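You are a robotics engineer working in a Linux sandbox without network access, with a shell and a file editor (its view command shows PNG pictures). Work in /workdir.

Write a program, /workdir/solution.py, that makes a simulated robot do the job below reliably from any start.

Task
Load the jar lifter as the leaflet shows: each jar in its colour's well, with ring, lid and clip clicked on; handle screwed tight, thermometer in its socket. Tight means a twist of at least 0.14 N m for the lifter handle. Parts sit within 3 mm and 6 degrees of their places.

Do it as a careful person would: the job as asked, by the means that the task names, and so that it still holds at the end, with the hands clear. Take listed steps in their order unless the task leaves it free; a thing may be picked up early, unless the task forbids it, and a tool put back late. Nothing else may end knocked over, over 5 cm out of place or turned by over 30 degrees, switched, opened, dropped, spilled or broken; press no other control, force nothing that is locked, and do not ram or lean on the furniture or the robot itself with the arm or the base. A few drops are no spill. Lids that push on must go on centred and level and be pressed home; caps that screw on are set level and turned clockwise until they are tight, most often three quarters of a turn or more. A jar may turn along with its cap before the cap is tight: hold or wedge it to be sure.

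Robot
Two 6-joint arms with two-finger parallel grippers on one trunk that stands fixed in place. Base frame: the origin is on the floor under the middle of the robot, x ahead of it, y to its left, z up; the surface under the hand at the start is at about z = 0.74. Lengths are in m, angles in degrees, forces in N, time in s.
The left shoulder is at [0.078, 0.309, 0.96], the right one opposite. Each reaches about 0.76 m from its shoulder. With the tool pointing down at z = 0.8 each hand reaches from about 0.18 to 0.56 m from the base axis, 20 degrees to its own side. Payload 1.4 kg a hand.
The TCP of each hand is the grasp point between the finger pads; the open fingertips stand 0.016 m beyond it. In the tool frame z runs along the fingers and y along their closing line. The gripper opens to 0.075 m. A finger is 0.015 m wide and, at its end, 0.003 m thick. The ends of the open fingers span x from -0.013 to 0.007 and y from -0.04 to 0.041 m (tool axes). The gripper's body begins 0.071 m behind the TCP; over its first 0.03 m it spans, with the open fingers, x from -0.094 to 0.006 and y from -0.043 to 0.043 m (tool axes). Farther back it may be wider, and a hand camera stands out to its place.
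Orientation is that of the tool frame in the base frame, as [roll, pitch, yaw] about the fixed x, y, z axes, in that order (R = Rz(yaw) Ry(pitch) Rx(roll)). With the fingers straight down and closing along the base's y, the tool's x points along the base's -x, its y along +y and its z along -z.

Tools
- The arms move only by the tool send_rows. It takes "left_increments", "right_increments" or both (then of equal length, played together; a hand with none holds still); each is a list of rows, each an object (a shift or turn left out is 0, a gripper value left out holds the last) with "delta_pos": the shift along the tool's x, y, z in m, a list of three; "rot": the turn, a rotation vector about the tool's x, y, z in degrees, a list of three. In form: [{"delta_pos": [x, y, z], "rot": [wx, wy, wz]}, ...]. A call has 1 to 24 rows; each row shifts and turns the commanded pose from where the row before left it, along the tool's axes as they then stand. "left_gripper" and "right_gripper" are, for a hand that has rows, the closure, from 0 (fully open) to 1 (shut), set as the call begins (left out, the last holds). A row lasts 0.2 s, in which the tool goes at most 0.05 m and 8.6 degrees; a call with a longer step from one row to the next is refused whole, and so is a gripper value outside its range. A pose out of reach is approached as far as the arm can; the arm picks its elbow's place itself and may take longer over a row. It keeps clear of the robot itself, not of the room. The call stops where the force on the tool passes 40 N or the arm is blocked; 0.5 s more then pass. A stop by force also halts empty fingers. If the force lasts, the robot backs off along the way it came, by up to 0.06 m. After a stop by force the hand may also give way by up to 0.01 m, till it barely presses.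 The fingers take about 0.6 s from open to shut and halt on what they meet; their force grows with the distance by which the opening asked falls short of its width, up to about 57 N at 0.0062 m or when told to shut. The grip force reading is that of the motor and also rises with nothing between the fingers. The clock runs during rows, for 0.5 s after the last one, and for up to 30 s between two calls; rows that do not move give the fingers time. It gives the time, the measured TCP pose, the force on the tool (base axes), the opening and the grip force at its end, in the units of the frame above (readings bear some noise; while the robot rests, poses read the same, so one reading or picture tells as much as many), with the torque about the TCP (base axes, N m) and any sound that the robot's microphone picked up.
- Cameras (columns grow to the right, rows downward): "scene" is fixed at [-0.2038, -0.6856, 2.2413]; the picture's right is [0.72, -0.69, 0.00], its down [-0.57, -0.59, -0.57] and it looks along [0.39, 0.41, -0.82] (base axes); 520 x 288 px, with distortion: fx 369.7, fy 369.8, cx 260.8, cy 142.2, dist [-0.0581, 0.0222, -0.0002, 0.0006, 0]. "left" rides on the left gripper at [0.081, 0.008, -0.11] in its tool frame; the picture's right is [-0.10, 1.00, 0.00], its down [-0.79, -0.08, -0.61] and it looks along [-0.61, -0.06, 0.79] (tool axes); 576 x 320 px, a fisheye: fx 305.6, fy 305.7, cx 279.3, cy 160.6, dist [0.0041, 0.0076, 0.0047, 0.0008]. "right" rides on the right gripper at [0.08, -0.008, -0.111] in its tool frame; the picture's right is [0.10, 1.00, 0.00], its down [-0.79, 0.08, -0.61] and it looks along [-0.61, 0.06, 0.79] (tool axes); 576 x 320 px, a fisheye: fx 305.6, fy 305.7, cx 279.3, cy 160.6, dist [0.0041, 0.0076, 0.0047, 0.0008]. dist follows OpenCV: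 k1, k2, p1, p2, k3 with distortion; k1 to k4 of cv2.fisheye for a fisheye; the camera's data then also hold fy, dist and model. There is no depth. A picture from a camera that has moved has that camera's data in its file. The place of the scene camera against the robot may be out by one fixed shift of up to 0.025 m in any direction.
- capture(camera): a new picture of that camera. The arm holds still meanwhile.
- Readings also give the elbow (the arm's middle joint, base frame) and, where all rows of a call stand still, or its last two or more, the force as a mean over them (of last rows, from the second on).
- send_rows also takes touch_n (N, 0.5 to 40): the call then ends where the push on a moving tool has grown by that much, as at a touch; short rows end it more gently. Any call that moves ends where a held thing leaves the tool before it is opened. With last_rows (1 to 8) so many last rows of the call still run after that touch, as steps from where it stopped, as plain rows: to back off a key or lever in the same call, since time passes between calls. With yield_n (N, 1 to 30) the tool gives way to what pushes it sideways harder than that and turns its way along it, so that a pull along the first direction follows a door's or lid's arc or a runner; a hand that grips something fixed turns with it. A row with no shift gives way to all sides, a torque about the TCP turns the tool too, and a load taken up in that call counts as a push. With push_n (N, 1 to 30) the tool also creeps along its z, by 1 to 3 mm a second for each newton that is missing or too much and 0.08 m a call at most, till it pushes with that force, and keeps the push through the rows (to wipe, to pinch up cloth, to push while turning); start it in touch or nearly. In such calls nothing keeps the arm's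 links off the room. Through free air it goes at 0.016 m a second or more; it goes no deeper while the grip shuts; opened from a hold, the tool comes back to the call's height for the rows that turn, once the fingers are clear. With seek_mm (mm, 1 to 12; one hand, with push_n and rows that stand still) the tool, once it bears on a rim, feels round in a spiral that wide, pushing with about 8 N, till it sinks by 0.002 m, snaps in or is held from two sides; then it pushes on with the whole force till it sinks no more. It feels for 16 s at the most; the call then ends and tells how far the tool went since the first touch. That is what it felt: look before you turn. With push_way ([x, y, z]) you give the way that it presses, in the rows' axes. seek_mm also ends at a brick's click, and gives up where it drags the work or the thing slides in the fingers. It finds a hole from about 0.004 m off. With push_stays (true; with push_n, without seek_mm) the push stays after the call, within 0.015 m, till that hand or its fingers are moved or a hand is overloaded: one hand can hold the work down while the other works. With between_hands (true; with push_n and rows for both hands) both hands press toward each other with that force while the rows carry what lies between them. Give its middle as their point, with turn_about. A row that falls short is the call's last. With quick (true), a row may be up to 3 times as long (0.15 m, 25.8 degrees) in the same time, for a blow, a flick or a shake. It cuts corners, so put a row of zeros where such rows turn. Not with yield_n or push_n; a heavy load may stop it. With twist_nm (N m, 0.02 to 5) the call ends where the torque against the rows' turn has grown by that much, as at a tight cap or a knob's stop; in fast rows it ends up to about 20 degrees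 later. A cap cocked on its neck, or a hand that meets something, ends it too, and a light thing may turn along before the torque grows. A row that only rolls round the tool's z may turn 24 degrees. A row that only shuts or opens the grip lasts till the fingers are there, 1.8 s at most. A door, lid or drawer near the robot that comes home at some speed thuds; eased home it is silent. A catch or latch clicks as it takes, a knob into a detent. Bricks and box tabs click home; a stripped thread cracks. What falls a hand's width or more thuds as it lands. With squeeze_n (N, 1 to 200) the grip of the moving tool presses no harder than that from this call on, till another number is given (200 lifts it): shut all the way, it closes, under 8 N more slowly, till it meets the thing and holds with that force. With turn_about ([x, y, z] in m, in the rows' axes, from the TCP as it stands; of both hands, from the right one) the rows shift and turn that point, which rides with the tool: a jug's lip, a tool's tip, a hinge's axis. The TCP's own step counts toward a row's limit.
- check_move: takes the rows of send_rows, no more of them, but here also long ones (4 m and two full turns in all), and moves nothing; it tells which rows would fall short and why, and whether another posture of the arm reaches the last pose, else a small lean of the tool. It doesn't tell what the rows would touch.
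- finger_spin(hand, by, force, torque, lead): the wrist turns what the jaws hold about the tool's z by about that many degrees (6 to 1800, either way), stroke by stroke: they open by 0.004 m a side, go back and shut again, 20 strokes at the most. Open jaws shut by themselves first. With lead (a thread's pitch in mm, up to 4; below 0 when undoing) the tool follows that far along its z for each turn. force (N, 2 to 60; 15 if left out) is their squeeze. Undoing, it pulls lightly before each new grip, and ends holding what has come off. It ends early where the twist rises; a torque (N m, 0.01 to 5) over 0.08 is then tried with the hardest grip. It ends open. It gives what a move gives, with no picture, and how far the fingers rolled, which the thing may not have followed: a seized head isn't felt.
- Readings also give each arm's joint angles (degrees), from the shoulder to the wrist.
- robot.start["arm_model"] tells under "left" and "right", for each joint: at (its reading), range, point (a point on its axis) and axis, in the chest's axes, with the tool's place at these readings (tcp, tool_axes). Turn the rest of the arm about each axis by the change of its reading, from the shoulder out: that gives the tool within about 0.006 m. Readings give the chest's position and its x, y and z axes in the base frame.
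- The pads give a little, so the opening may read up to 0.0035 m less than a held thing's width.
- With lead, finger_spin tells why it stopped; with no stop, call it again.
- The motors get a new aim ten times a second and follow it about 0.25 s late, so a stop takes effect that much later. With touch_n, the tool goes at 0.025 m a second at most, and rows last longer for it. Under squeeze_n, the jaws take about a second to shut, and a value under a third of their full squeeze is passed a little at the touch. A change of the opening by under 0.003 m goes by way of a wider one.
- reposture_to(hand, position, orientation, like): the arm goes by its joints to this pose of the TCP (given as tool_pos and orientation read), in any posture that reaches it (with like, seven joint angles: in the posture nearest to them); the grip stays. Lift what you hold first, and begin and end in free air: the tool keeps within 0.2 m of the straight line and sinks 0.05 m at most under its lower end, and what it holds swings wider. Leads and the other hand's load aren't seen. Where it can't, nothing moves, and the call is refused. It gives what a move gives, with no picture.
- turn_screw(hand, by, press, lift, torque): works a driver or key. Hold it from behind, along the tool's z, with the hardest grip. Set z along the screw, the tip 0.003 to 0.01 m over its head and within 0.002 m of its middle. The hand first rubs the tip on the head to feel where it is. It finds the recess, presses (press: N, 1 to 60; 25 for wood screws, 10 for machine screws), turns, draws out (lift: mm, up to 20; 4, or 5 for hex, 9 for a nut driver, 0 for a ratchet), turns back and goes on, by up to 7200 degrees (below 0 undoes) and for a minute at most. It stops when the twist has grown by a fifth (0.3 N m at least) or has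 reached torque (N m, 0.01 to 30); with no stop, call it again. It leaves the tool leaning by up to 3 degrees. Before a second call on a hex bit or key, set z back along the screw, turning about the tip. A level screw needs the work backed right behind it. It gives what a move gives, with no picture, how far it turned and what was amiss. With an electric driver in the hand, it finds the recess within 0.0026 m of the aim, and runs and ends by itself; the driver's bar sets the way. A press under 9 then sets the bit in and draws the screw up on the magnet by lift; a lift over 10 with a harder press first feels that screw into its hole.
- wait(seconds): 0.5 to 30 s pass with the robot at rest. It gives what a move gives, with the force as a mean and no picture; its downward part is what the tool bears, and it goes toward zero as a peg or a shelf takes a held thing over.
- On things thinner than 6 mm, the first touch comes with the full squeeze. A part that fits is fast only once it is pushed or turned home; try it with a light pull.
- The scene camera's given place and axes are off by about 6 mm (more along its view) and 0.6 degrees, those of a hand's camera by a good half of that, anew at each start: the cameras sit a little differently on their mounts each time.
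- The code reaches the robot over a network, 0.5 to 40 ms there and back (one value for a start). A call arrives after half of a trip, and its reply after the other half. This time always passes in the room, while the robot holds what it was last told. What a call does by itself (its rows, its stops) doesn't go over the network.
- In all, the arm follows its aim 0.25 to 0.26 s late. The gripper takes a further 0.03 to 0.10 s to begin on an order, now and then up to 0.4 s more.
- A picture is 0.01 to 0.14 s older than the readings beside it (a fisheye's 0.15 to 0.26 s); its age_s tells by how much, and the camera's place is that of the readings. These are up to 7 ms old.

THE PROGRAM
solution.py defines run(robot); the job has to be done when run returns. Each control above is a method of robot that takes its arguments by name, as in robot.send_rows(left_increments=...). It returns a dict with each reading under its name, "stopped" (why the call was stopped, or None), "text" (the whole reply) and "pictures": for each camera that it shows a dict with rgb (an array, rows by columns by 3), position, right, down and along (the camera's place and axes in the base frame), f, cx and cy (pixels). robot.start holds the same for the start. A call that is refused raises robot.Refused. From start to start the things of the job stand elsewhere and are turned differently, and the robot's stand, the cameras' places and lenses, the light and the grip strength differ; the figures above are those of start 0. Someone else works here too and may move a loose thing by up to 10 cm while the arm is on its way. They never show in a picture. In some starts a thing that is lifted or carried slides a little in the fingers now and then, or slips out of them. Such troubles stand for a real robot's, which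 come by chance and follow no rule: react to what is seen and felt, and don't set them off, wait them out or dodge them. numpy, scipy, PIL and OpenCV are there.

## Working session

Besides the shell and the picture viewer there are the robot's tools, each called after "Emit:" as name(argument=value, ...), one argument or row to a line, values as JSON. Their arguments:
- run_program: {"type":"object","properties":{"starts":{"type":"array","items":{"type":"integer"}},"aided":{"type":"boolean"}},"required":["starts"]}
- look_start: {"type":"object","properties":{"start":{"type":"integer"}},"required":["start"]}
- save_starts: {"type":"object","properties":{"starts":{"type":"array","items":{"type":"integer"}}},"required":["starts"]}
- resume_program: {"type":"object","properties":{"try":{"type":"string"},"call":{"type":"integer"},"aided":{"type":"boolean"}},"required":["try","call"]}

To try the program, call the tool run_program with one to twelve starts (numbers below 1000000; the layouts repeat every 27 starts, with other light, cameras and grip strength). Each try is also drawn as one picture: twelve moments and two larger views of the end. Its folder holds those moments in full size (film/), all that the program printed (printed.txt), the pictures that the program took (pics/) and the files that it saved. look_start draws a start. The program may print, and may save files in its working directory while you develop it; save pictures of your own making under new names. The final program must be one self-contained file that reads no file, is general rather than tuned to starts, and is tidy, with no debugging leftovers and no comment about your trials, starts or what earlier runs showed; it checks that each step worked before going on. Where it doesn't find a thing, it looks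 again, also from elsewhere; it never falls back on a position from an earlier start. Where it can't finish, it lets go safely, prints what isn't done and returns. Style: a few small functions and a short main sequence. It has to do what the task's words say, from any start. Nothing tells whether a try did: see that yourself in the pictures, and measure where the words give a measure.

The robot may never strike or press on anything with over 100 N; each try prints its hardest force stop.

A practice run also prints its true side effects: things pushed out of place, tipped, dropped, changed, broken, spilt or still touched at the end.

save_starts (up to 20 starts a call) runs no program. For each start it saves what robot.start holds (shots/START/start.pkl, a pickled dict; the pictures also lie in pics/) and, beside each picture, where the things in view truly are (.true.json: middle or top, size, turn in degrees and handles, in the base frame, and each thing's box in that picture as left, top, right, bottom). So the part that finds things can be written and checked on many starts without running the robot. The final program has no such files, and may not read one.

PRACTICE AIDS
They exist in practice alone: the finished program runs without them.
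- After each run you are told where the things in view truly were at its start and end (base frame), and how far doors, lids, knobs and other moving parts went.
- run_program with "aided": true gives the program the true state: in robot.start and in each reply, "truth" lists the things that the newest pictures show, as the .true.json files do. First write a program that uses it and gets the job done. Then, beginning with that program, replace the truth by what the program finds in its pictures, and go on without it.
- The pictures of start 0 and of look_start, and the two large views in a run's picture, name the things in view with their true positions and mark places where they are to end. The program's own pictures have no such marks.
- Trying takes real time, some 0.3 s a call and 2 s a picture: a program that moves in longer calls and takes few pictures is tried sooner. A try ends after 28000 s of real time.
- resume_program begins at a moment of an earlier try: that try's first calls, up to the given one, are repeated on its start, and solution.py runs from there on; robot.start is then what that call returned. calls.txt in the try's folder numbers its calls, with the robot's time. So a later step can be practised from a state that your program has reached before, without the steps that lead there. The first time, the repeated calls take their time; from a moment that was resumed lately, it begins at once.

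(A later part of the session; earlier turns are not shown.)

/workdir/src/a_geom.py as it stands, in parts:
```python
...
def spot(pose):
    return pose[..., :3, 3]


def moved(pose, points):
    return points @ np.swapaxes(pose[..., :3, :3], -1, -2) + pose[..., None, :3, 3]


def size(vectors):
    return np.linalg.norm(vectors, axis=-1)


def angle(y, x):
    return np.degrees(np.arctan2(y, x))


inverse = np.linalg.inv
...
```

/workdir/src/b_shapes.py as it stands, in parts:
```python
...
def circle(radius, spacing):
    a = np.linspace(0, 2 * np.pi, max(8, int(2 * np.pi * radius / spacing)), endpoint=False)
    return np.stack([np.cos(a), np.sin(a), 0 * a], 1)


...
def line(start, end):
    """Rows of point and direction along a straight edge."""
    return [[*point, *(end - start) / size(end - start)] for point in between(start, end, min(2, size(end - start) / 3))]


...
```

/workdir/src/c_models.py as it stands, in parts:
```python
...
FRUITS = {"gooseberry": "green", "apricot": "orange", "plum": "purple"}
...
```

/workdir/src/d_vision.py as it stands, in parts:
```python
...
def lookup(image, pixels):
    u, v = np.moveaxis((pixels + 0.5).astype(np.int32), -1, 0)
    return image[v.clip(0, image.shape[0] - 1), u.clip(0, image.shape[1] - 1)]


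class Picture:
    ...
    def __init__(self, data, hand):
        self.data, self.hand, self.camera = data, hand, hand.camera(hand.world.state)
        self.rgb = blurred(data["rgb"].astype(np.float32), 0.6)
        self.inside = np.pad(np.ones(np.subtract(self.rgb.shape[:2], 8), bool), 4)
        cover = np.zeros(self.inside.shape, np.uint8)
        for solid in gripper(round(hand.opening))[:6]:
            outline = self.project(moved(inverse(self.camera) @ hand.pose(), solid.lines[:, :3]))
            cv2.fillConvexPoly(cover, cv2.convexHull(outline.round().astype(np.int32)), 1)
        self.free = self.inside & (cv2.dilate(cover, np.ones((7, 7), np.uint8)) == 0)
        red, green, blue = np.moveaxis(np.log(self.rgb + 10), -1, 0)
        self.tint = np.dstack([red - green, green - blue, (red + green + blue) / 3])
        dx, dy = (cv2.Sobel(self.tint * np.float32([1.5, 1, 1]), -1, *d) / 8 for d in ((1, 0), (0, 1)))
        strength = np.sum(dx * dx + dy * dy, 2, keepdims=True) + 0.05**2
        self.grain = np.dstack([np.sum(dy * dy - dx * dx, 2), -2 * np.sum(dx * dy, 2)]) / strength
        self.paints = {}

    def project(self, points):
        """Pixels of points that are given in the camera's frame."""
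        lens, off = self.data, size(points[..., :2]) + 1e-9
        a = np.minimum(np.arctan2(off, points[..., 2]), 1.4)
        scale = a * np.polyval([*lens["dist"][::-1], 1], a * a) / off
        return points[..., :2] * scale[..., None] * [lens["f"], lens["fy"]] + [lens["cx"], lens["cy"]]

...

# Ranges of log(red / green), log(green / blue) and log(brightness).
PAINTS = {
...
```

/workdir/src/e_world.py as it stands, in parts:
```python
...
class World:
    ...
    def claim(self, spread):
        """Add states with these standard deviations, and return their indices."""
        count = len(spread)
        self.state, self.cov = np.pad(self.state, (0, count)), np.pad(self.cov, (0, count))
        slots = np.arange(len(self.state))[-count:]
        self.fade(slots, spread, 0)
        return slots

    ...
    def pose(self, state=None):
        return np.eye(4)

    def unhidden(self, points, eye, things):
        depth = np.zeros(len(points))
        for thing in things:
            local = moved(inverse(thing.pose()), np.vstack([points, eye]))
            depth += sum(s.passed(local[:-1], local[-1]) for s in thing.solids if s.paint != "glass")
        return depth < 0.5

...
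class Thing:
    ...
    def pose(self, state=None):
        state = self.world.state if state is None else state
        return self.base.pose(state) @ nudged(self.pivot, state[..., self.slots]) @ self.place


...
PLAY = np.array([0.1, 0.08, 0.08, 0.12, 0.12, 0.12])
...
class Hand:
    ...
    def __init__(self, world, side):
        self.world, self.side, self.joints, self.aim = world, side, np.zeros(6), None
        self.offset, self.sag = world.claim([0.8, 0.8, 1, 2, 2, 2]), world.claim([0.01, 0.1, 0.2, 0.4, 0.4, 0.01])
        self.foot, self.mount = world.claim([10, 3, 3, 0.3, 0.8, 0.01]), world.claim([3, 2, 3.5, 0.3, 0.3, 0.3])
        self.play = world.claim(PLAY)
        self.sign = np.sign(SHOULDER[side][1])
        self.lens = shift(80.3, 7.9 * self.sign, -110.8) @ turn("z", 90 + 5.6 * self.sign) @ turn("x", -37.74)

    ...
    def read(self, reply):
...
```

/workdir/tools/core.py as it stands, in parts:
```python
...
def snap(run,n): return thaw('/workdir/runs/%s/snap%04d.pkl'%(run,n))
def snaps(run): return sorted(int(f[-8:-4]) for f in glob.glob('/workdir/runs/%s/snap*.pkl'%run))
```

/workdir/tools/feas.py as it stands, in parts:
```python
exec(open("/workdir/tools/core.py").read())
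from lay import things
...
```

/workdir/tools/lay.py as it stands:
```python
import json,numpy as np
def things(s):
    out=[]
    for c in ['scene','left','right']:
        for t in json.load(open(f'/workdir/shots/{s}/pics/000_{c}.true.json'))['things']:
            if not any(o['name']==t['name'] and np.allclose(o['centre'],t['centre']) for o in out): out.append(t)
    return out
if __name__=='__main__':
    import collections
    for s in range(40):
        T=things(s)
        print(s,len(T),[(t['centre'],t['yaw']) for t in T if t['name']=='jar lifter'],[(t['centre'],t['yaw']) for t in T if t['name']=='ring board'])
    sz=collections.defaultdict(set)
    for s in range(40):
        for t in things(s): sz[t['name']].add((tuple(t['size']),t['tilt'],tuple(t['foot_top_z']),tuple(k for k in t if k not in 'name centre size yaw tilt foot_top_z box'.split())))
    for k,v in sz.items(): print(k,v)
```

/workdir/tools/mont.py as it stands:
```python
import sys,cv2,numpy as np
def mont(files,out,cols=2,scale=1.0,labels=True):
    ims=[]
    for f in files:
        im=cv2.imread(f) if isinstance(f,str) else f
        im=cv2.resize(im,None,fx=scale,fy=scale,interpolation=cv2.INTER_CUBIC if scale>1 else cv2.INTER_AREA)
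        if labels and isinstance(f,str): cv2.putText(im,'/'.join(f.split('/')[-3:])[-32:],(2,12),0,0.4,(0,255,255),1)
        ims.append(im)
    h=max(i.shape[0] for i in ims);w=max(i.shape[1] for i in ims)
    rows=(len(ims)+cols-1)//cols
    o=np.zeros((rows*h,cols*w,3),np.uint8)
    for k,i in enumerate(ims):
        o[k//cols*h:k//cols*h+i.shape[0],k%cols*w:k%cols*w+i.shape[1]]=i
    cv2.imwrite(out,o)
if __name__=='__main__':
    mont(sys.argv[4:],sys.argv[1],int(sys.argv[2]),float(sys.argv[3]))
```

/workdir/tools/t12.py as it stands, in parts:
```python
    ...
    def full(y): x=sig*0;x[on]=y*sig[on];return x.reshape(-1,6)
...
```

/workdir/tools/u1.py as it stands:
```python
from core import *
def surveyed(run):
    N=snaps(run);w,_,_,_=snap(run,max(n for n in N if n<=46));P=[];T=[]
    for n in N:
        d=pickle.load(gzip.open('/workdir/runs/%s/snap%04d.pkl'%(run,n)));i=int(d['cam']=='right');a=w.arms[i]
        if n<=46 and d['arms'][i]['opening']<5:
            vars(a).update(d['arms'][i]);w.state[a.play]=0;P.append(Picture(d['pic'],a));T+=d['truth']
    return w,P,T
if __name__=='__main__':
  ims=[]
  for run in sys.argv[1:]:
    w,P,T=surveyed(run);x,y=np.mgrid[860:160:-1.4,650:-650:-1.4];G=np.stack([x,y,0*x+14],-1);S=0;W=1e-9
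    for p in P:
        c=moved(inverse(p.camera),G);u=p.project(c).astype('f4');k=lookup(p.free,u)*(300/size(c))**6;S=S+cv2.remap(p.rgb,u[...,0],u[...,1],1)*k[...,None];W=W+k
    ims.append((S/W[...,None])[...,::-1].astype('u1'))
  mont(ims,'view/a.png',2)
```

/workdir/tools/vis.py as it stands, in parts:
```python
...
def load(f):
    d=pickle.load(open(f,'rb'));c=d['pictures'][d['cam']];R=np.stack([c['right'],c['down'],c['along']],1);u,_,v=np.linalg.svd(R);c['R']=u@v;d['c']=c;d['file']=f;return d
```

View /workdir/view/a.png

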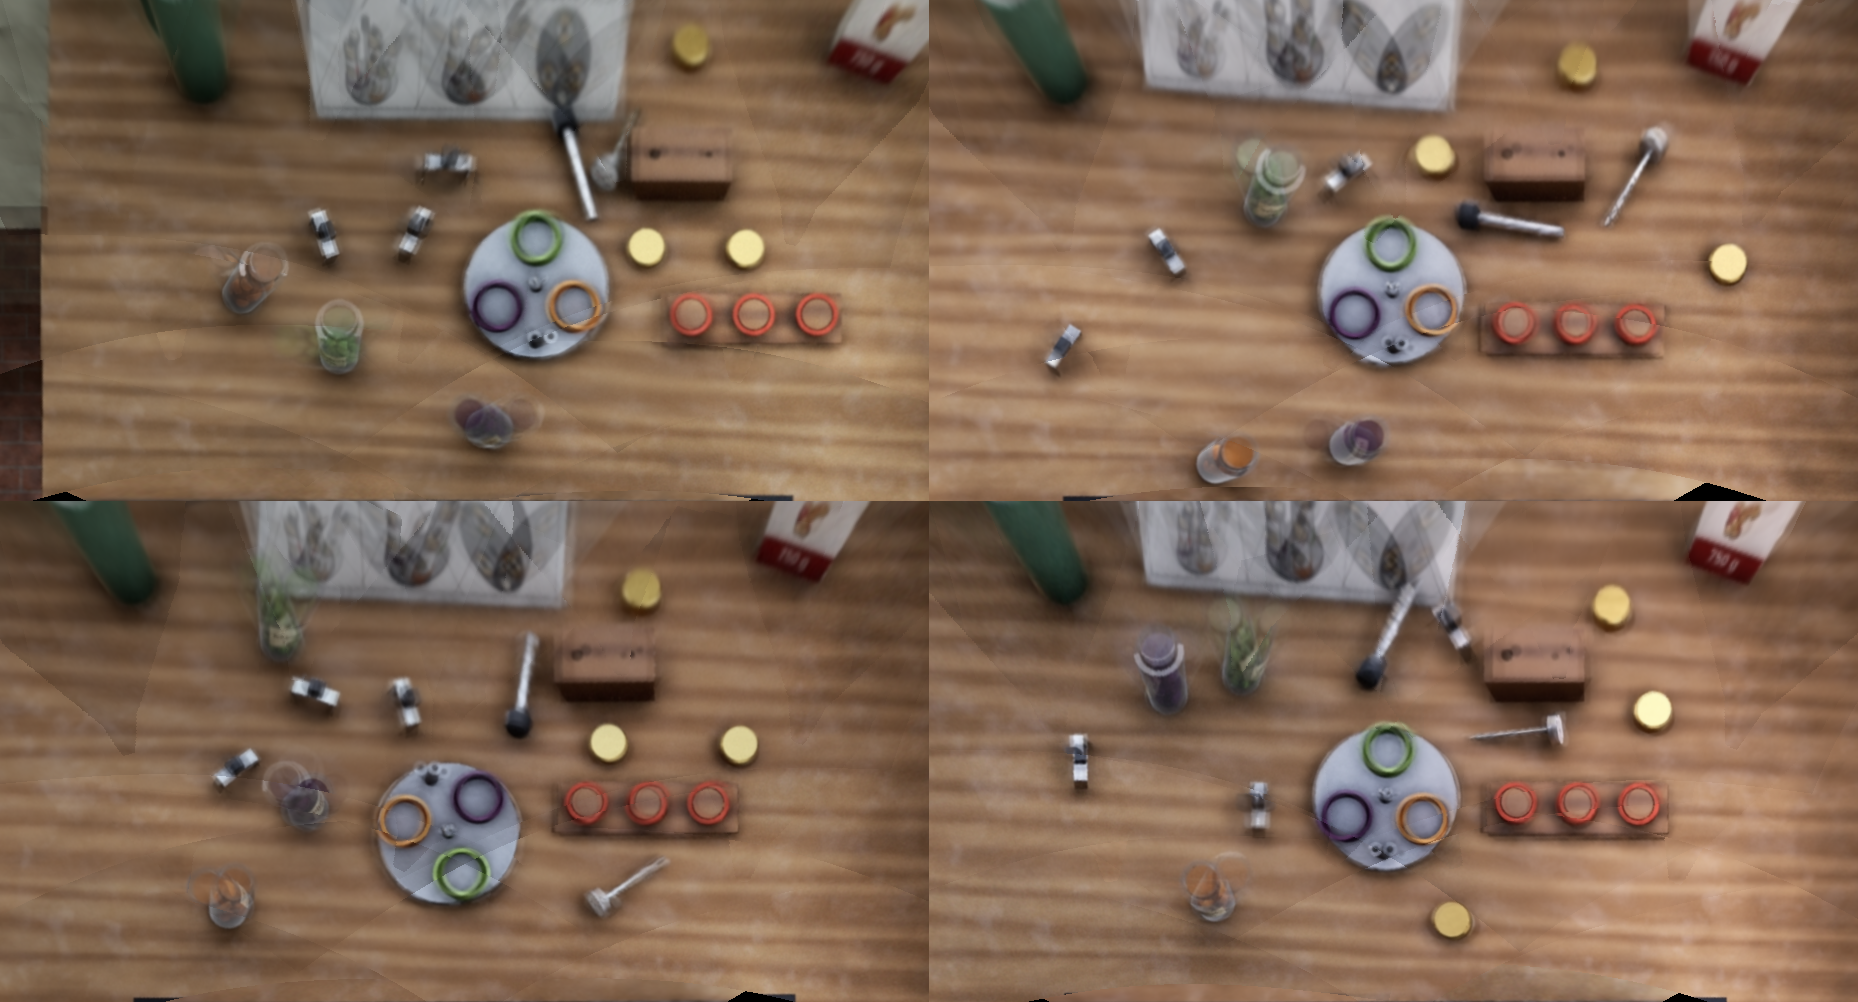

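```bash
cd /workdir && python3 - <<'E'
import sys;sys.path.insert(0,'tools')
from lay import things
for s in range(27):
    T=things(s)
    def f(n): return ' '.join('%d,%d/%d%s'%(t['centre'][0]*1000,t['centre'][1]*1000,t['yaw'],'' if t['tilt'] in(0,) else 't%d'%t['tilt']) for t in T if n in t['name'])
    print(s,'L',f('jar lifter'),'| H',f('handle'),'| T',f('thermo'),'| B',f('block'),'| board',f('board'))
E
```

```text
0 L 397,23/108 | H 606,-83/-94t86 | T 330,-232/-145t82 | B  | board 435,-255/-90
1 L 556,-7/-89 | H 670,145/165t86 | T 519,-181/33t82 | B  | board 425,-256/-89
2 L 453,19/-88 | H 700,-271/-179t86 | T 650,-59/-149t82 | B  | board 456,-228/-91
3 L 548,-45/-92 | H 662,-276/145t86 | T 338,-508/-86t82 | B  | board 348,-270/-92
4 L 447,141/-95 | H 629,200/-153t86 | T 705,-180/124t82 | B  | board 520,-132/-87
5 L 392,64/-96 | H 777,-47/-122t86 | T 381,-168/-27t82 | B  | board 493,-211/-88
6 L 423,-34/-88 | H 680,-192/-1t86 | T 274,-310/-9t82 | B  | board 424,-286/-92
7 L 346,25/-102 | H 596,-428/-2t86 | T 666,-169/-105t82 | B  | board 377,-303/-94
8 L 460,-100/-90 | H 637,29/179t93 | T 430,-365/-113t82 | B  | board 325,-380/-94
9 L 445,46/-92 | H 355,-383/50t90 | T 788,-135/-36t82 | B  | board 332,-222/-94
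10 L 446,99/-90 | H 695,-142/0t86 | T 606,-255/-39t82 | B  | board 396,-151/-86
11 L 463,-8/-90 | H 656,-3/156t86 | T 510,-226/-136t82 | B  | board 337,-263/-80
12 L 447,-91/-94 | H 586,-481/-143t86 | T 505,-569/-83t90 | B  | board 459,-352/-98
13 L 456,-39/-92 | H 562,-180/-42t86 | T 550,-260/-61t82 | B  | board 340,-311/-92
14 L 446,11/-92 | H 669,8/-116t92 | T 537,-169/0t82 | B  | board 435,-255/-90
15 L 460,100/-90 | H 551,-41/119t86 | T 651,7/-138t82 | B  | board 435,-155/-90
16 L 475,126/-112 | H 667,-217/111t86 | T 528,-324/-4t95 | B  | board 505,-177/-81
17 L 460,-100/-90 | H 628,-157/109t86 | T 664,-218/-114t82 | B  | board 419,-403/-90
18 L 455,116/-90 | H 684,-2/51t86 | T 401,-375/30t82 | B  | board 420,-127/-94
19 L 397,-71/120 | H 699,-269/11t86 | T 272,-417/-46t82 | B  | board 415,-374/-86
20 L 431,-6/-89 | H 672,-169/-180t86 | T 689,-246/124t82 | B  | board 380,-275/-70
21 L 452,2/-88 | H 549,-164/177t86 | T 604,-330/57t82 | B  | board 404,-252/-90
22 L 455,12/-1 | H 559,-127/-76t86 | T 767,-220/-11t82 | B  | board 357,-272/-72
23 L 504,99/-88 | H 701,141/-32t86 | T 272,-99/31t82 | B  | board 485,-155/-90
24 L 457,-11/93 | H 711,-309/-18t86 | T 640,-140/-143t82 | B  | board 447,-309/-88
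25 L 465,-5/93 | H 563,-355/25t86 | T 770,-250/3t82 | B  | board 485,-255/-90
26 L 430,117/-81 | H 551,-145/-106t86 | T 431,-221/94t104 | B  | board 435,-155/-90
```

```bash
cd /workdir && cat > tools/u2.py <<'E'
exec(open('/workdir/tools/core.py').read());exec(open('/workdir/tools/u1.py').read().split("if __name__")[0].replace('from core import *',''))
import collections
D=collections.defaultdict(list)
for run in sorted(os.path.basename(r) for r in glob.glob('runs/01[456]_*') if os.path.isdir(r)):
    w,P,T=surveyed(run)
    if len(P)<10: print(run,len(P));continue
    med=np.array([np.median(p.tint[p.free],0) for p in P]);fing=np.array([np.median(p.tint[p.inside&~p.free],0) for p in P])
    print(run,'woodL',med[:5].mean(0),'sd',med[:5].std(0),'R',med[5:].mean(0),'fing',fing[:5].mean(0),fing[5:].mean(0))
    for p,m in zip(P,med):
        eye=spot(p.camera);s=p.tint[p.free][::500];D['all','wood'].append(np.hstack([s,s-m]))
        for t in w.things[3:]:
            if size(spot(t.pose())-eye)>520: continue
            for s in t.solids:
                if s.paint=='glass': continue
                k=moved(t.pose(),s.skin);k=k[w.unhidden(k,eye,w.things[2:])]
                if len(k)<3: continue
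                if not (isinstance(s,Tube) and s.bore>5): 
                    c=moved(inverse(t.pose()),k);mid=s.skin.mean(0);k=moved(t.pose(),mid+(c-mid)*.5)
                    if t.kind=='lifter' or t.kind=='clip' and s.paint=='steel' or t.kind in FRUITS: k=moved(t.pose(),(mid+(c-mid)*[.8,.8,1])[c[:,2]>s.skin[:,2].max()-.3])
                u=p.project(moved(inverse(p.camera),k));v=lookup(p.tint,u[lookup(p.free,u)])[:60];D[t.kind,s.paint].append(np.hstack([v,v-m]))
D={k:np.vstack(v) for k,v in D.items()};pickle.dump(D,open('view/tints.pkl','wb'))
E
python3 tools/u2.py; cat > tools/u3.py <<'E'
from core import *
D=pickle.load(open('view/tints.pkl','rb'));ims=[]
for k,v in sorted(D.items()):
    im=np.full((250,250,3),255,'u1');f=lambda a,b:(int(90+a*110),int(170-b*110))
    for g in np.arange(-1,2,.5): cv2.line(im,f(g,-2),f(g,2),(220,220,220) if g else (150,150,150));cv2.line(im,f(-2,g),f(2,g),(220,220,220) if g else (150,150,150))
    for r in v[np.random.permutation(len(v))[:1500]]: cv2.circle(im,f(r[3]+.34,r[4]+.36),0,tuple(int(c) for c in cv2.applyColorMap(np.uint8([[np.clip(160+r[5]*130,0,255)]]),cv2.COLORMAP_JET)[0,0]*.8),-1)
    cv2.circle(im,f(.34,.36),5,(0,0,0));cv2.putText(im,' '.join(k),(2,12),0,.45,(0,0,0));cv2.putText(im,str(np.percentile(v[:,5],[5,25,50,75,95])),(2,244),0,.38,(0,0,0));ims.append(im)
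mont(ims,'view/a.png',6)
E
python3 tools/u3.py
```

```text
014_start19 woodL [0.2 0.2 4.5] sd [0.1 0.0 0.1] R [0.2 0.2 4.6] fing [ 0.1 -0.0  3.4] [ 0.0 -0.0  3.6]
014_start2 woodL [0.2 0.2 4.7] sd [0.1 0.0 0.1] R [0.1 0.2 4.7] fing [ 0.0 -0.0  3.6] [ 0.0 -0.0  3.6]
014_start7 woodL [0.2 0.2 4.6] sd [0.1 0.0 0.1] R [0.1 0.2 4.6] fing [-0.0 -0.1  3.4] [-0.1 -0.1  3.5]
015_start0 woodL [0.2 0.3 4.5] sd [0.1 0.0 0.1] R [0.2 0.2 4.6] fing [0.0 0.0 3.3] [ 0.0 -0.0  3.6]
015_start13 woodL [0.2 0.2 4.6] sd [0.1 0.0 0.1] R [0.2 0.2 4.7] fing [ 0.0 -0.1  3.7] [-0.0 -0.1  3.7]
015_start9 woodL [0.2 0.2 4.7] sd [0.1 0.0 0.0] R [0.3 0.2 4.7] fing [ 0.0 -0.1  3.5] [ 0.0 -0.1  3.7]
016_start27 woodL [0.2 0.2 4.7] sd [0.0 0.0 0.1] R [0.2 0.2 4.7] fing [-0.0 -0.1  3.7] [ 0.0 -0.1  3.7]
016_start31 woodL [0.3 0.3 4.6] sd [0.0 0.0 0.1] R [0.3 0.3 4.6] fing [0.0 0.0 3.6] [ 0.0 -0.0  3.6]
016_start39 woodL [0.2 0.2 4.8] sd [0.0 0.0 0.1] R [0.2 0.2 4.8] fing [-0.0 -0.1  3.9] [-0.0 -0.1  3.9]
016_start40 woodL [0.2 0.2 4.7] sd [0.0 0.0 0.0] R [0.2 0.2 4.7] fing [-0.0 -0.1  3.8] [-0.0 -0.1  3.8]
016_start41 woodL [0.2 0.2 4.8] sd [0.0 0.0 0.1] R [0.3 0.2 4.9] fing [-0.0 -0.1  3.7] [ 0.0 -0.1  3.9]
016_start42 woodL [0.3 0.3 4.8] sd [0.0 0.0 0.1] R [0.3 0.3 4.9] fing [ 0.0 -0.0  3.8] [ 0.1 -0.0  4.0]
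016_start43 woodL [0.3 0.3 4.6] sd [0.0 0.0 0.0] R [0.3 0.3 4.6] fing [ 0.1 -0.0  3.6] [ 0.1 -0.0  3.7]
016_start44 woodL [0.2 0.2 4.7] sd [0.0 0.0 0.1] R [0.2 0.2 4.8] fing [-0.0 -0.1  3.6] [-0.0 -0.1  3.7]
016_start45 woodL [0.3 0.3 4.5] sd [0.0 0.0 0.1] R [0.3 0.3 4.6] fing [ 0.1 -0.0  3.4] [ 0.0 -0.0  3.6]
016_start48 woodL [0.2 0.2 4.9] sd [0.0 0.0 0.1] R [0.2 0.2 4.8] fing [-0.0 -0.1  3.8] [ 0.0 -0.1  3.8]
016_start49 woodL [0.2 0.2 4.6] sd [0.0 0.0 0.1] R [0.2 0.2 4.7] fing [-0.1 -0.1  3.6] [-0.0 -0.1  3.7]
016_start53 woodL [0.3 0.3 4.8] sd [0.0 0.0 0.1] R [0.3 0.3 4.7] fing [ 0.1 -0.0  3.8] [ 0.0 -0.0  3.8]
```

View /workdir/view/a.png

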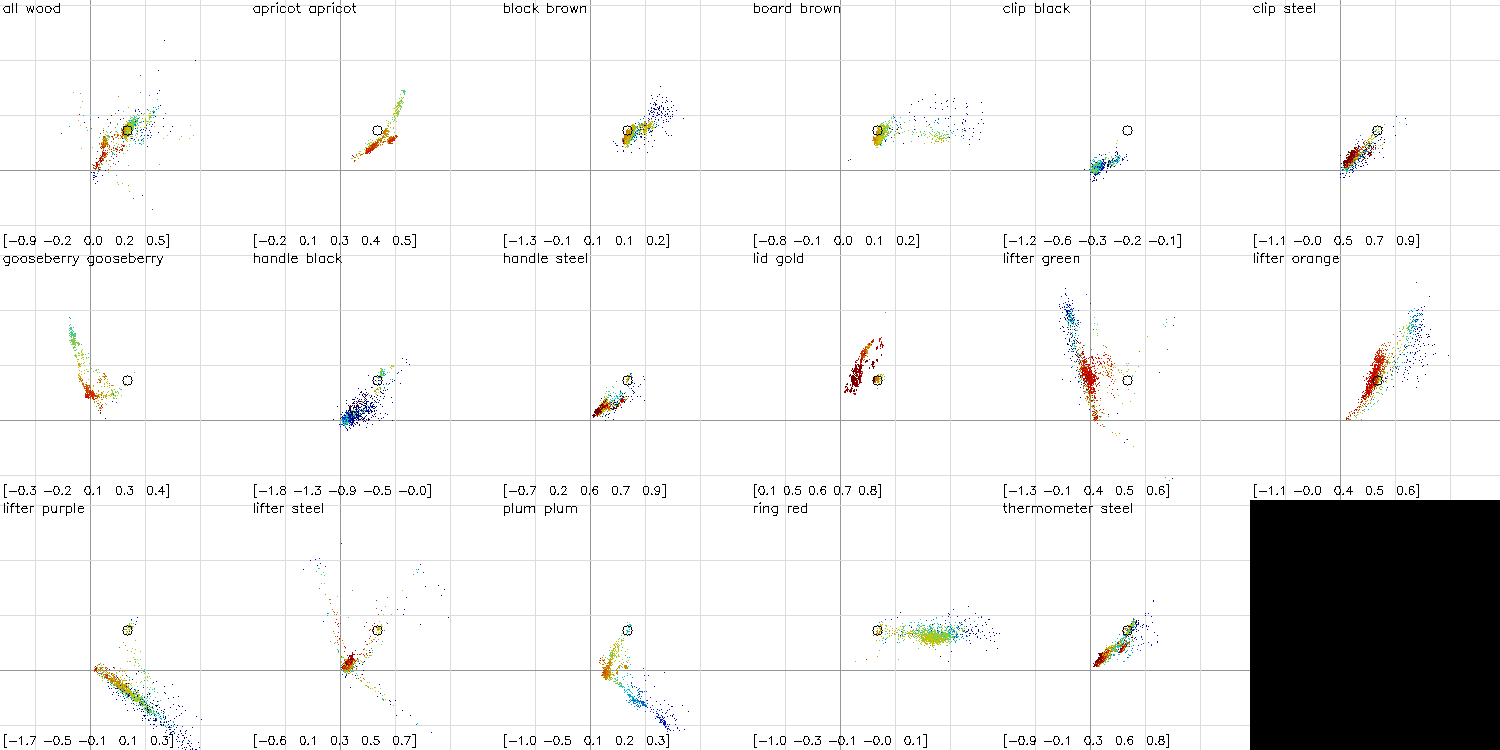

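```bash
cd /workdir && cat > tools/u4.py <<'E'
exec(open('/workdir/tools/core.py').read())
ims=[]
for run in ['014_start7','015_start0','016_start42','016_start49','016_start45','016_start39']:
    N=snaps(run);R={'left':[],'right':[]}
    for n in N[::2]:
        w,a,p,T=snap(run,n);m=cv2.erode((p.inside&~p.free).astype('u1'),np.ones((15,15)))>0
        x,y=np.mgrid[200:650:10,-550:550:10];G=np.stack([x,y,0*x],-1).reshape(-1,3);u=p.project(moved(inverse(p.camera),G));wood=np.median(lookup(p.tint,u[lookup(p.free,u)]),0)
        R[a.side].append([*np.median(p.tint[m],0),*wood])
    for s,v in R.items(): v=np.array(v)*100;print(run,s,np.median(v,0).round().astype(int),(np.percentile(v,90,0)-np.percentile(v,10,0)).round().astype(int))
    for n in (N[2],[n for n in N if n<47][-8]): ims.append(snap(run,n)[2].data['rgb'][::-1,::-1,::-1])
mont(ims,'view/a.png',3)
E
python3 tools/u4.py
```

```text
014_start7 left [ -3  -9 364  23  24 469] [ 5  5 81  2  1 33]
014_start7 right [ -5 -11 368  20  22 466] [ 5  5 77  1  2 25]
015_start0 left [  6   4 306  28  32 450] [ 5  6 58  1  1 25]
015_start0 right [  5  -1 362  28  29 460] [  8   8 112   2   2  36]
016_start42 left [  6  -1 381  26  28 477] [ 6  7 38  2  0 22]
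016_start42 right [  7  -1 388  29  29 474] [ 7  7 33  3  1 31]
016_start49 left [ -3 -12 339  20  20 453] [ 5  7 31  1  1 27]
016_start49 right [ -1 -10 378  23  23 469] [ 6  6 36  1  1 22]
016_start45 left [  8   2 345  31  31 449] [ 5  7 36  1  1 23]
016_start45 right [  3  -1 343  28  30 445] [ 8  8 36  1  2 32]
016_start39 left [ -4 -13 377  21  19 478] [ 5  6 29  3  1 30]
016_start39 right [ -2 -12 398  22  20 487] [ 5  5 48  3  1 33]
```

View /workdir/view/a.png

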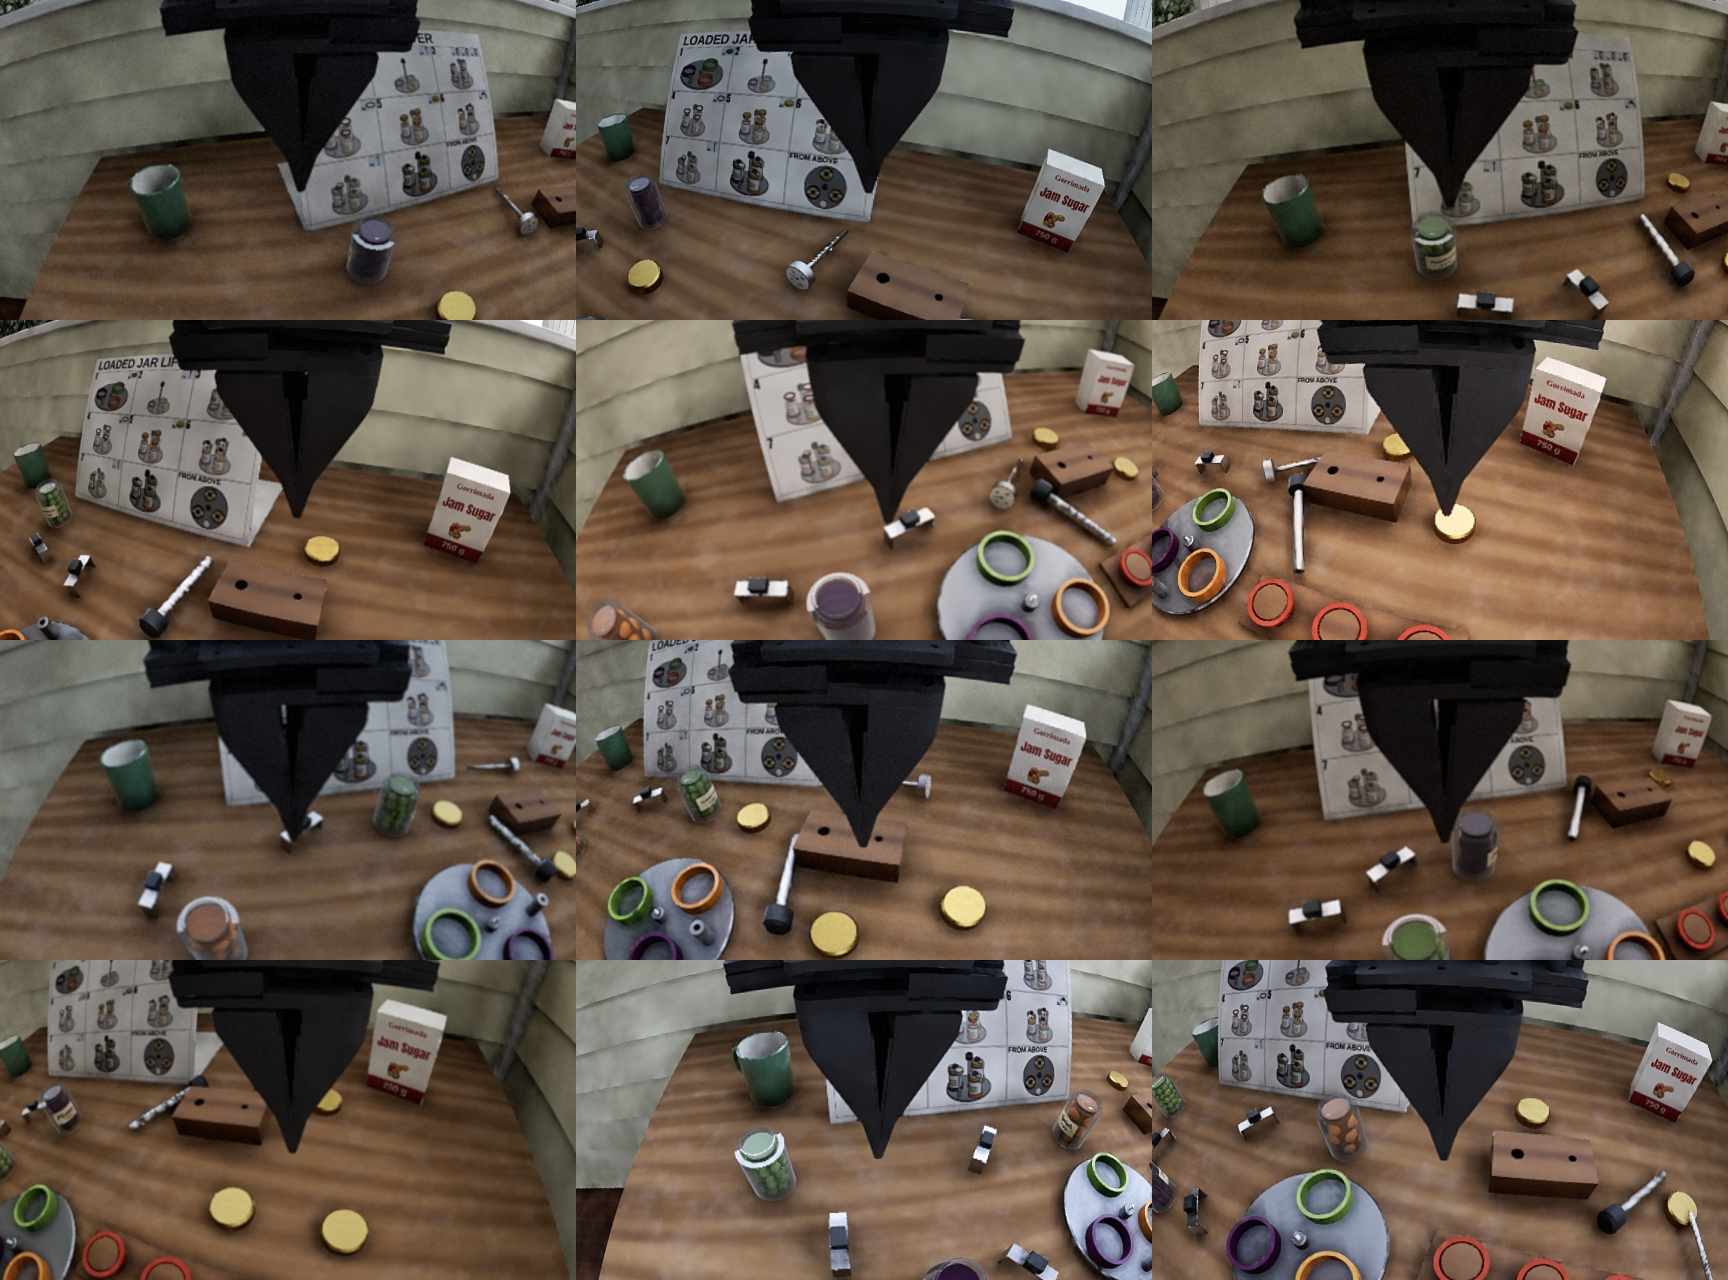

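```bash
cd /workdir && python3 - <<'E'
import pickle,gzip,glob,collections,numpy as np,json
D=collections.defaultdict(dict)
for f in sorted(glob.glob('runs/01[456]_*/snap00[0-4]*.pkl')):
    for t in pickle.load(gzip.open(f))['truth']: D[t['name']][f.split('/')[1]]=t
for f in glob.glob('shots/*/pics/*.true.json'):
    for t in json.load(open(f))['things']: D[t['name']][f.split('/')[1]]=t
for k,v in D.items():
    t=list(v.values());print(k,len(v),t[0]['size'],t[0]['foot_top_z'])
    if not any(s in k for s in('jar','ring','lid','clip','handle','thermo')): print('   ',[(r[-7:],o['centre'][:2],o['yaw']) for r,o in list(v.items())[:20]])
E
cat tools/dims.py; cat tools/mont.py
```

```text
jar lifter 58 [0.2, 0.2, 0.042] [0.74, 0.782]
bottled plum jar 58 [0.056, 0.056, 0.083] [0.74, 0.823]
rubber ring 58 [0.056, 0.056, 0.004] [0.76, 0.764]
bottling lid 58 [0.053, 0.053, 0.015] [0.74, 0.755]
bottled apricot jar 58 [0.056, 0.056, 0.083] [0.74, 0.823]
bottled gooseberry jar 58 [0.056, 0.056, 0.083] [0.74, 0.823]
bottling thermometer 58 [0.038, 0.038, 0.126] [0.721, 0.782]
spring clip 58 [0.064, 0.018, 0.038] [0.74, 0.778]
lifter handle 58 [0.032, 0.032, 0.146] [0.728, 0.776]
ring board 57 [0.25, 0.072, 0.024] [0.74, 0.764]
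drilled block 12 [0.13, 0.07, 0.038] [0.74, 0.778]
    [('start19', [0.625, -0.3], -90.0), ('_start2', [0.625, -0.2], -90.0), ('_start7', [0.618, -0.292], -100.0), ('_start0', [0.625, -0.2], -90.0), ('start13', [0.614, -0.244], -92.0), ('_start9', [0.625, -0.15], -90.0), ('start27', [0.625, -0.2], -90.0), ('start39', [0.611, -0.344], -86.0), ('start40', [0.614, -0.244], -92.0), ('start43', [0.65, -0.115], -91.0), ('start44', [0.625, -0.3], -90.0), ('start49', [0.622, -0.194], -90.0)]
stoneware cup 8 [0.112, 0.076, 0.092] [0.74, 0.832]
    [('_start2', [0.774, 0.485], 60.0), ('start27', [0.774, 0.485], 60.0), ('start31', [0.774, 0.585], 60.0), ('start39', [0.774, 0.385], 60.0), ('start42', [0.774, 0.585], 60.0), ('start45', [0.774, 0.585], 60.0), ('start48', [0.774, 0.485], 60.0), ('start53', [0.774, 0.585], 60.0)]
leaflet 9 [0.42, 0.193, 0.265] [0.74, 1.005]
    [('_start0', [0.832, 0.069], -93.0), ('_start9', [0.837, 0.201], -94.0), ('start31', [0.843, 0.228], -80.0), ('start41', [0.838, 0.131], -94.0), ('start42', [0.826, 0.16], -85.0), ('start43', [0.898, 0.205], -103.0), ('start45', [0.845, 0.195], -89.0), ('start48', [0.834, 0.13], -94.0), ('start53', [0.853, 0.205], -80.0)]
jam sugar box 1 [0.1, 0.06, 0.14] [0.74, 0.88]
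    [('start44', [0.805, -0.57], -110.0)]
from t3 import *
from scipy.spatial import cKDTree
def fitdims(views,build,dims,its=6,posesig=(1.5,0.7),quiet=False,reach=2.5):
    K=list(dims);g=np.array(list(dims.values()),float);views=[dict(r,p=P(r),x=np.zeros(6)) for r in views]
    for it in range(its):
        H=np.eye(len(g))*0.5;b=np.zeros(len(g));S=build(**dict(zip(K,g)));Sd=[build(**dict(zip(K,g+e*1e-3))) for e in np.eye(len(g))];res=[]
        for r in views:
            p=r['p'];rel=nudged(r['rel'],r['x']);eye=spot(inverse(rel));L=np.vstack([s.edges(eye) for s in S])
            L=L[(sum(s.passed(L[:,:3],eye) for s in S if s.paint!='glass')<.5)&(lookup(p.free,p.project(moved(rel,L[:,:3])))|(r['kind']=='fingers'))]
            if len(L)<20: continue
            u=p.project(moved(rel,L[:,:3]));t=p.project(moved(rel,L[:,:3]+L[:,3:]/10))-u;n=t[:,::-1]*[1,-1]/size(t)[:,None];off,ok=p.edges_near(u,n,reach)
            J=[((p.project(moved(nudged(r['rel'],r['x']+e*1e-3),L[:,:3]))-u)*n).sum(1)*1e3 for e in np.eye(6)]
            for s2 in Sd:
                L2=np.vstack([s.edges(eye) for s in s2]);d,i=cKDTree(np.c_[L2[:,:3],abs(L2[:,3:])]).query(np.c_[L[:,:3],abs(L[:,3:])]);J.append(((p.project(moved(rel,L2[i,:3]))-u)*n).sum(1)*1e3*(d<0.01))
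            J=np.array(J);w=ok/(1+(off/.6)**2);M=(J*w)@J.T;v=J@(w*off);pr=1/np.repeat(posesig,3)**2;M[:6,:6]+=np.diag(pr);v[:6]-=pr*r['x']
            Mi=inverse(M[:6,:6]);H+=M[6:,6:]-M[6:,:6]@Mi@M[:6,6:];b+=v[6:]-M[6:,:6]@Mi@v[:6];r['u']=(Mi@v[:6],Mi@M[:6,6:]);res.append(np.mean(w))
        d=np.linalg.solve(H,b)*1.3;g+=d
        for r in views:
            if 'u' in r: r['x']=r['x']+r['u'][0]-r['u'][1]@d
    print(len(views),round(np.mean(res),3),{k:round(float(v),2) for k,v in zip(K,g)},'mean pose',np.mean([r['x'] for r in views],0));return views
sel=lambda k,n=30:sorted([r for r in R if r['kind'] in k and r['seen']>.75 and r['edge']>.45],key=lambda r:size(spot(r['rel'])))[:n]
if __name__=='__main__':
    fitdims(sel(['clip']),lambda a,b,t,u,l,w,i,top:[box('black',(-a,a),(-b,b),(t,top)),box('steel',(-l,l),(-w,w),(u,t)),box('steel',(i,l),(-w,w),(0,u)),box('steel',(-l,-i),(-w,w),(0,u))],dict(a=10.2,b=7.6,t=26,u=24.5,l=32,w=9.1,i=30.5,top=37.5),10)
    fitdims(sel(['handle']),lambda R,k,r,top,bot:[Tube('black',R,k,top),Tube('steel',r,bot,k,3.3)],dict(R=16,k=123,r=7,top=145,bot=0),10)
    fitdims(sel(['thermometer']),lambda R,k,r,top,bot:[Tube('black',R,k,top),Tube('steel',r,bot,k)],dict(R=19,k=113,r=3,top=125,bot=0),10)
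    fitdims(sel(['lifter']),lambda t,top,ro,ri,d,sy,sr,sh,sb,br,bh:[Tube('s',100,0,t),Tube('s',sr,t,sh,sb,(0,-sy)),Tube('s',br,t,bh),Tube('s',2.7,bh,31.5)]+[Tube('s',ro,t,top,ri,np.array(a)*d/63) for a in WELLS.values()],dict(t=8.8,top=24.4,ro=34.6,ri=29.3,d=63,sy=79,sr=9,sh=39,sb=3.8,br=8.8,bh=21.5),8)
    fitdims(sel(['ring']),lambda a,b:[Tube('s',a,0,4,b)],dict(a=28,b=22.5),4)
    fitdims(sel(['lid']),lambda a,b,h:[Tube('s',a,0,15),Tube('s',b,0,h)],dict(a=24,b=26.5,h=12.5),4)
    fitdims(sel(FRUITS),lambda R,sh,n,nh,s,sl:[Tube('glass',R,0,sh),Tube('glass',n,sh,nh),Tube('s',s,sl,82.5)],dict(R=28,sh=70.5,n=21.7,nh=81,s=18.5,sl=72.5),6)
import sys,cv2,numpy as np
def mont(files,out,cols=2,scale=1.0,labels=True):
    ims=[]
    for f in files:
        im=cv2.imread(f) if isinstance(f,str) else f
        im=cv2.resize(im,None,fx=scale,fy=scale,interpolation=cv2.INTER_CUBIC if scale>1 else cv2.INTER_AREA)
        if labels and isinstance(f,str): cv2.putText(im,'/'.join(f.split('/')[-3:])[-32:],(2,12),0,0.4,(0,255,255),1)
        ims.append(im)
    h=max(i.shape[0] for i in ims);w=max(i.shape[1] for i in ims)
    rows=(len(ims)+cols-1)//cols
    o=np.zeros((rows*h,cols*w,3),np.uint8)
    for k,i in enumerate(ims):
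        o[k//cols*h:k//cols*h+i.shape[0],k%cols*w:k%cols*w+i.shape[1]]=i
    cv2.imwrite(out,o)
if __name__=='__main__':
    mont(sys.argv[4:],sys.argv[1],int(sys.argv[2]),float(sys.argv[3]))
```

```bash
cd /workdir && python3 - <<'E'
import re
s=open('src/d_vision.py').read()
s=s.replace('''        self.paints = {}

''','''        table = self.project(moved(inverse(self.camera), np.mgrid[200:650:15, -550:550:15, :1].reshape(3, -1).T))
        hand.table_tints.append(np.median(lookup(self.tint, table[lookup(self.free, table)]), 0))
        self.tint += np.float32(WOOD - np.nanmedian(hand.table_tints, 0))
        self.paints = {}

''',1)
s=s.replace('''# Ranges of log''','''WOOD = np.array([0.25, 0.26, 0])
# Ranges of log''')
open('src/d_vision.py','w').write(s)
s=open('src/e_world.py').read()
s=s.replace("self.play = world.claim(PLAY)","self.play, self.table_tints = world.claim(PLAY), []")
open('src/e_world.py','w').write(s)
s=open('tools/u2.py').read()
s=s.replace("s-m]","s]").replace("v-m]","v]").replace("    print(run,'woodL'","    0 and print(run,'woodL'")
s=s.replace("            for s in t.solids:","""            if t.kind in FRUITS:
                u=p.project(moved(inverse(p.camera)@t.pose(),np.random.uniform([-10,-10,10],[10,10,45],(20,3))));v=lookup(p.tint,u[lookup(p.free,u)]);D[t.kind,'body'].append(np.hstack([v,v]))
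            for s in t.solids:""")
open('tools/u2.py','w').write(s)
E
python3 tools/u2.py; cat > tools/u3.py <<'E'
from core import *
D=pickle.load(open('view/tints.pkl','rb'));ims=[]
for k,v in sorted(D.items()):
    im=np.full((250,250,3),255,'u1');f=lambda a,b:(int(80+a*160),int(170-b*160))
    for g in np.arange(-1,2,.25): cv2.line(im,f(g,-2),f(g,2),(220,220,220) if g else (150,150,150));cv2.line(im,f(-2,g),f(2,g),(220,220,220) if g else (150,150,150))
    for r in v[np.random.permutation(len(v))[:1500]]: cv2.circle(im,f(r[3],r[4]),0,tuple(int(c) for c in cv2.applyColorMap(np.uint8([[np.clip(160+r[5]*130,0,255)]]),cv2.COLORMAP_JET)[0,0]*.8),-1)
    cv2.circle(im,f(.25,.26),5,(0,0,0));cv2.putText(im,' '.join(k),(2,12),0,.45,(0,0,0));ims.append(im)
    q=[10,30,50,70,90];print(k,'hue',np.percentile(angle(v[:,1],v[:,0]),q).round().astype(int),'chr',(100*np.percentile(size(v[:,:2]),q)).round().astype(int),'lum',(100*np.percentile(v[:,2],q)).round().astype(int))
mont(ims,'view/a.png',7)
E
python3 tools/u3.py
```

```text
('all', 'wood') hue [-24  43  46  49  79] chr [ 8 17 35 38 42] lum [-56 -15   1  13  38]
('apricot', 'apricot') hue [16 20 23 29 46] chr [16 18 21 28 61] lum [-10  12  29  40  46]
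('apricot', 'body') hue [18 31 36 40 48] chr [19 32 40 50 60] lum [-73 -51 -32 -14  15]
('block', 'brown') hue [30 34 36 38 41] chr [28 30 32 34 43] lum [-96  -9   0   8  15]
('board', 'brown') hue [21 32 35 38 42] chr [29 31 34 37 73] lum [-38  -6   3  10  18]
('clip', 'black') hue [-120 -115 -111 -106  -97] chr [10 11 12 13 14] lum [-93 -49 -36 -25 -11]
('clip', 'steel') hue [-124 -108  -83   -7   43] chr [ 2  4  6  8 14] lum [-63   9  47  69  85]
('gooseberry', 'body') hue [ 71 106 111 113 117] chr [14 25 35 43 54] lum [-77 -49 -31 -14  11]
('gooseberry', 'gooseberry') hue [ 73 111 115 127 135] chr [11 16 22 49 70] lum [-28 -12  13  31  43]
('handle', 'black') hue [-118 -107  -93  -48   43] chr [ 7 10 12 14 34] lum [-174 -126  -93  -60  -17]
('handle', 'steel') hue [-127 -106  -84  -30   34] chr [ 2  3  4  7 12] lum [-29  32  58  70  83]
('lid', 'gold') hue [71 75 77 81 87] chr [19 27 33 37 51] lum [24 50 61 68 77]
('lifter', 'green') hue [ 66 109 111 115 124] chr [13 27 32 40 80] lum [-93   6  37  48  57]
('lifter', 'orange') hue [34 46 50 54 58] chr [21 31 39 50 84] lum [-72   9  36  46  57]
('lifter', 'purple') hue [-67 -55 -51 -47 -39] chr [20 32 40 53 77] lum [-145  -39  -11    7   25]
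('lifter', 'steel') hue [-125 -116 -108  -98   29] chr [ 4  7  9 11 23] lum [-28  13  33  48  64]
('plum', 'body') hue [-56 -43 -37 -31  15] chr [ 9 15 21 28 39] lum [-100  -79  -67  -50   11]
('plum', 'plum') hue [-78 -71 -57 -47   3] chr [11 16 19 32 62] lum [-83 -40   6  16  27]
('ring', 'red') hue [10 12 14 16 23] chr [57 73 79 84 94] lum [-63 -21  -9  -2   7]
('thermometer', 'steel') hue [-123  -49   18   38   47] chr [ 2  4  6 12 36] lum [-60  -6  25  52  72]
```

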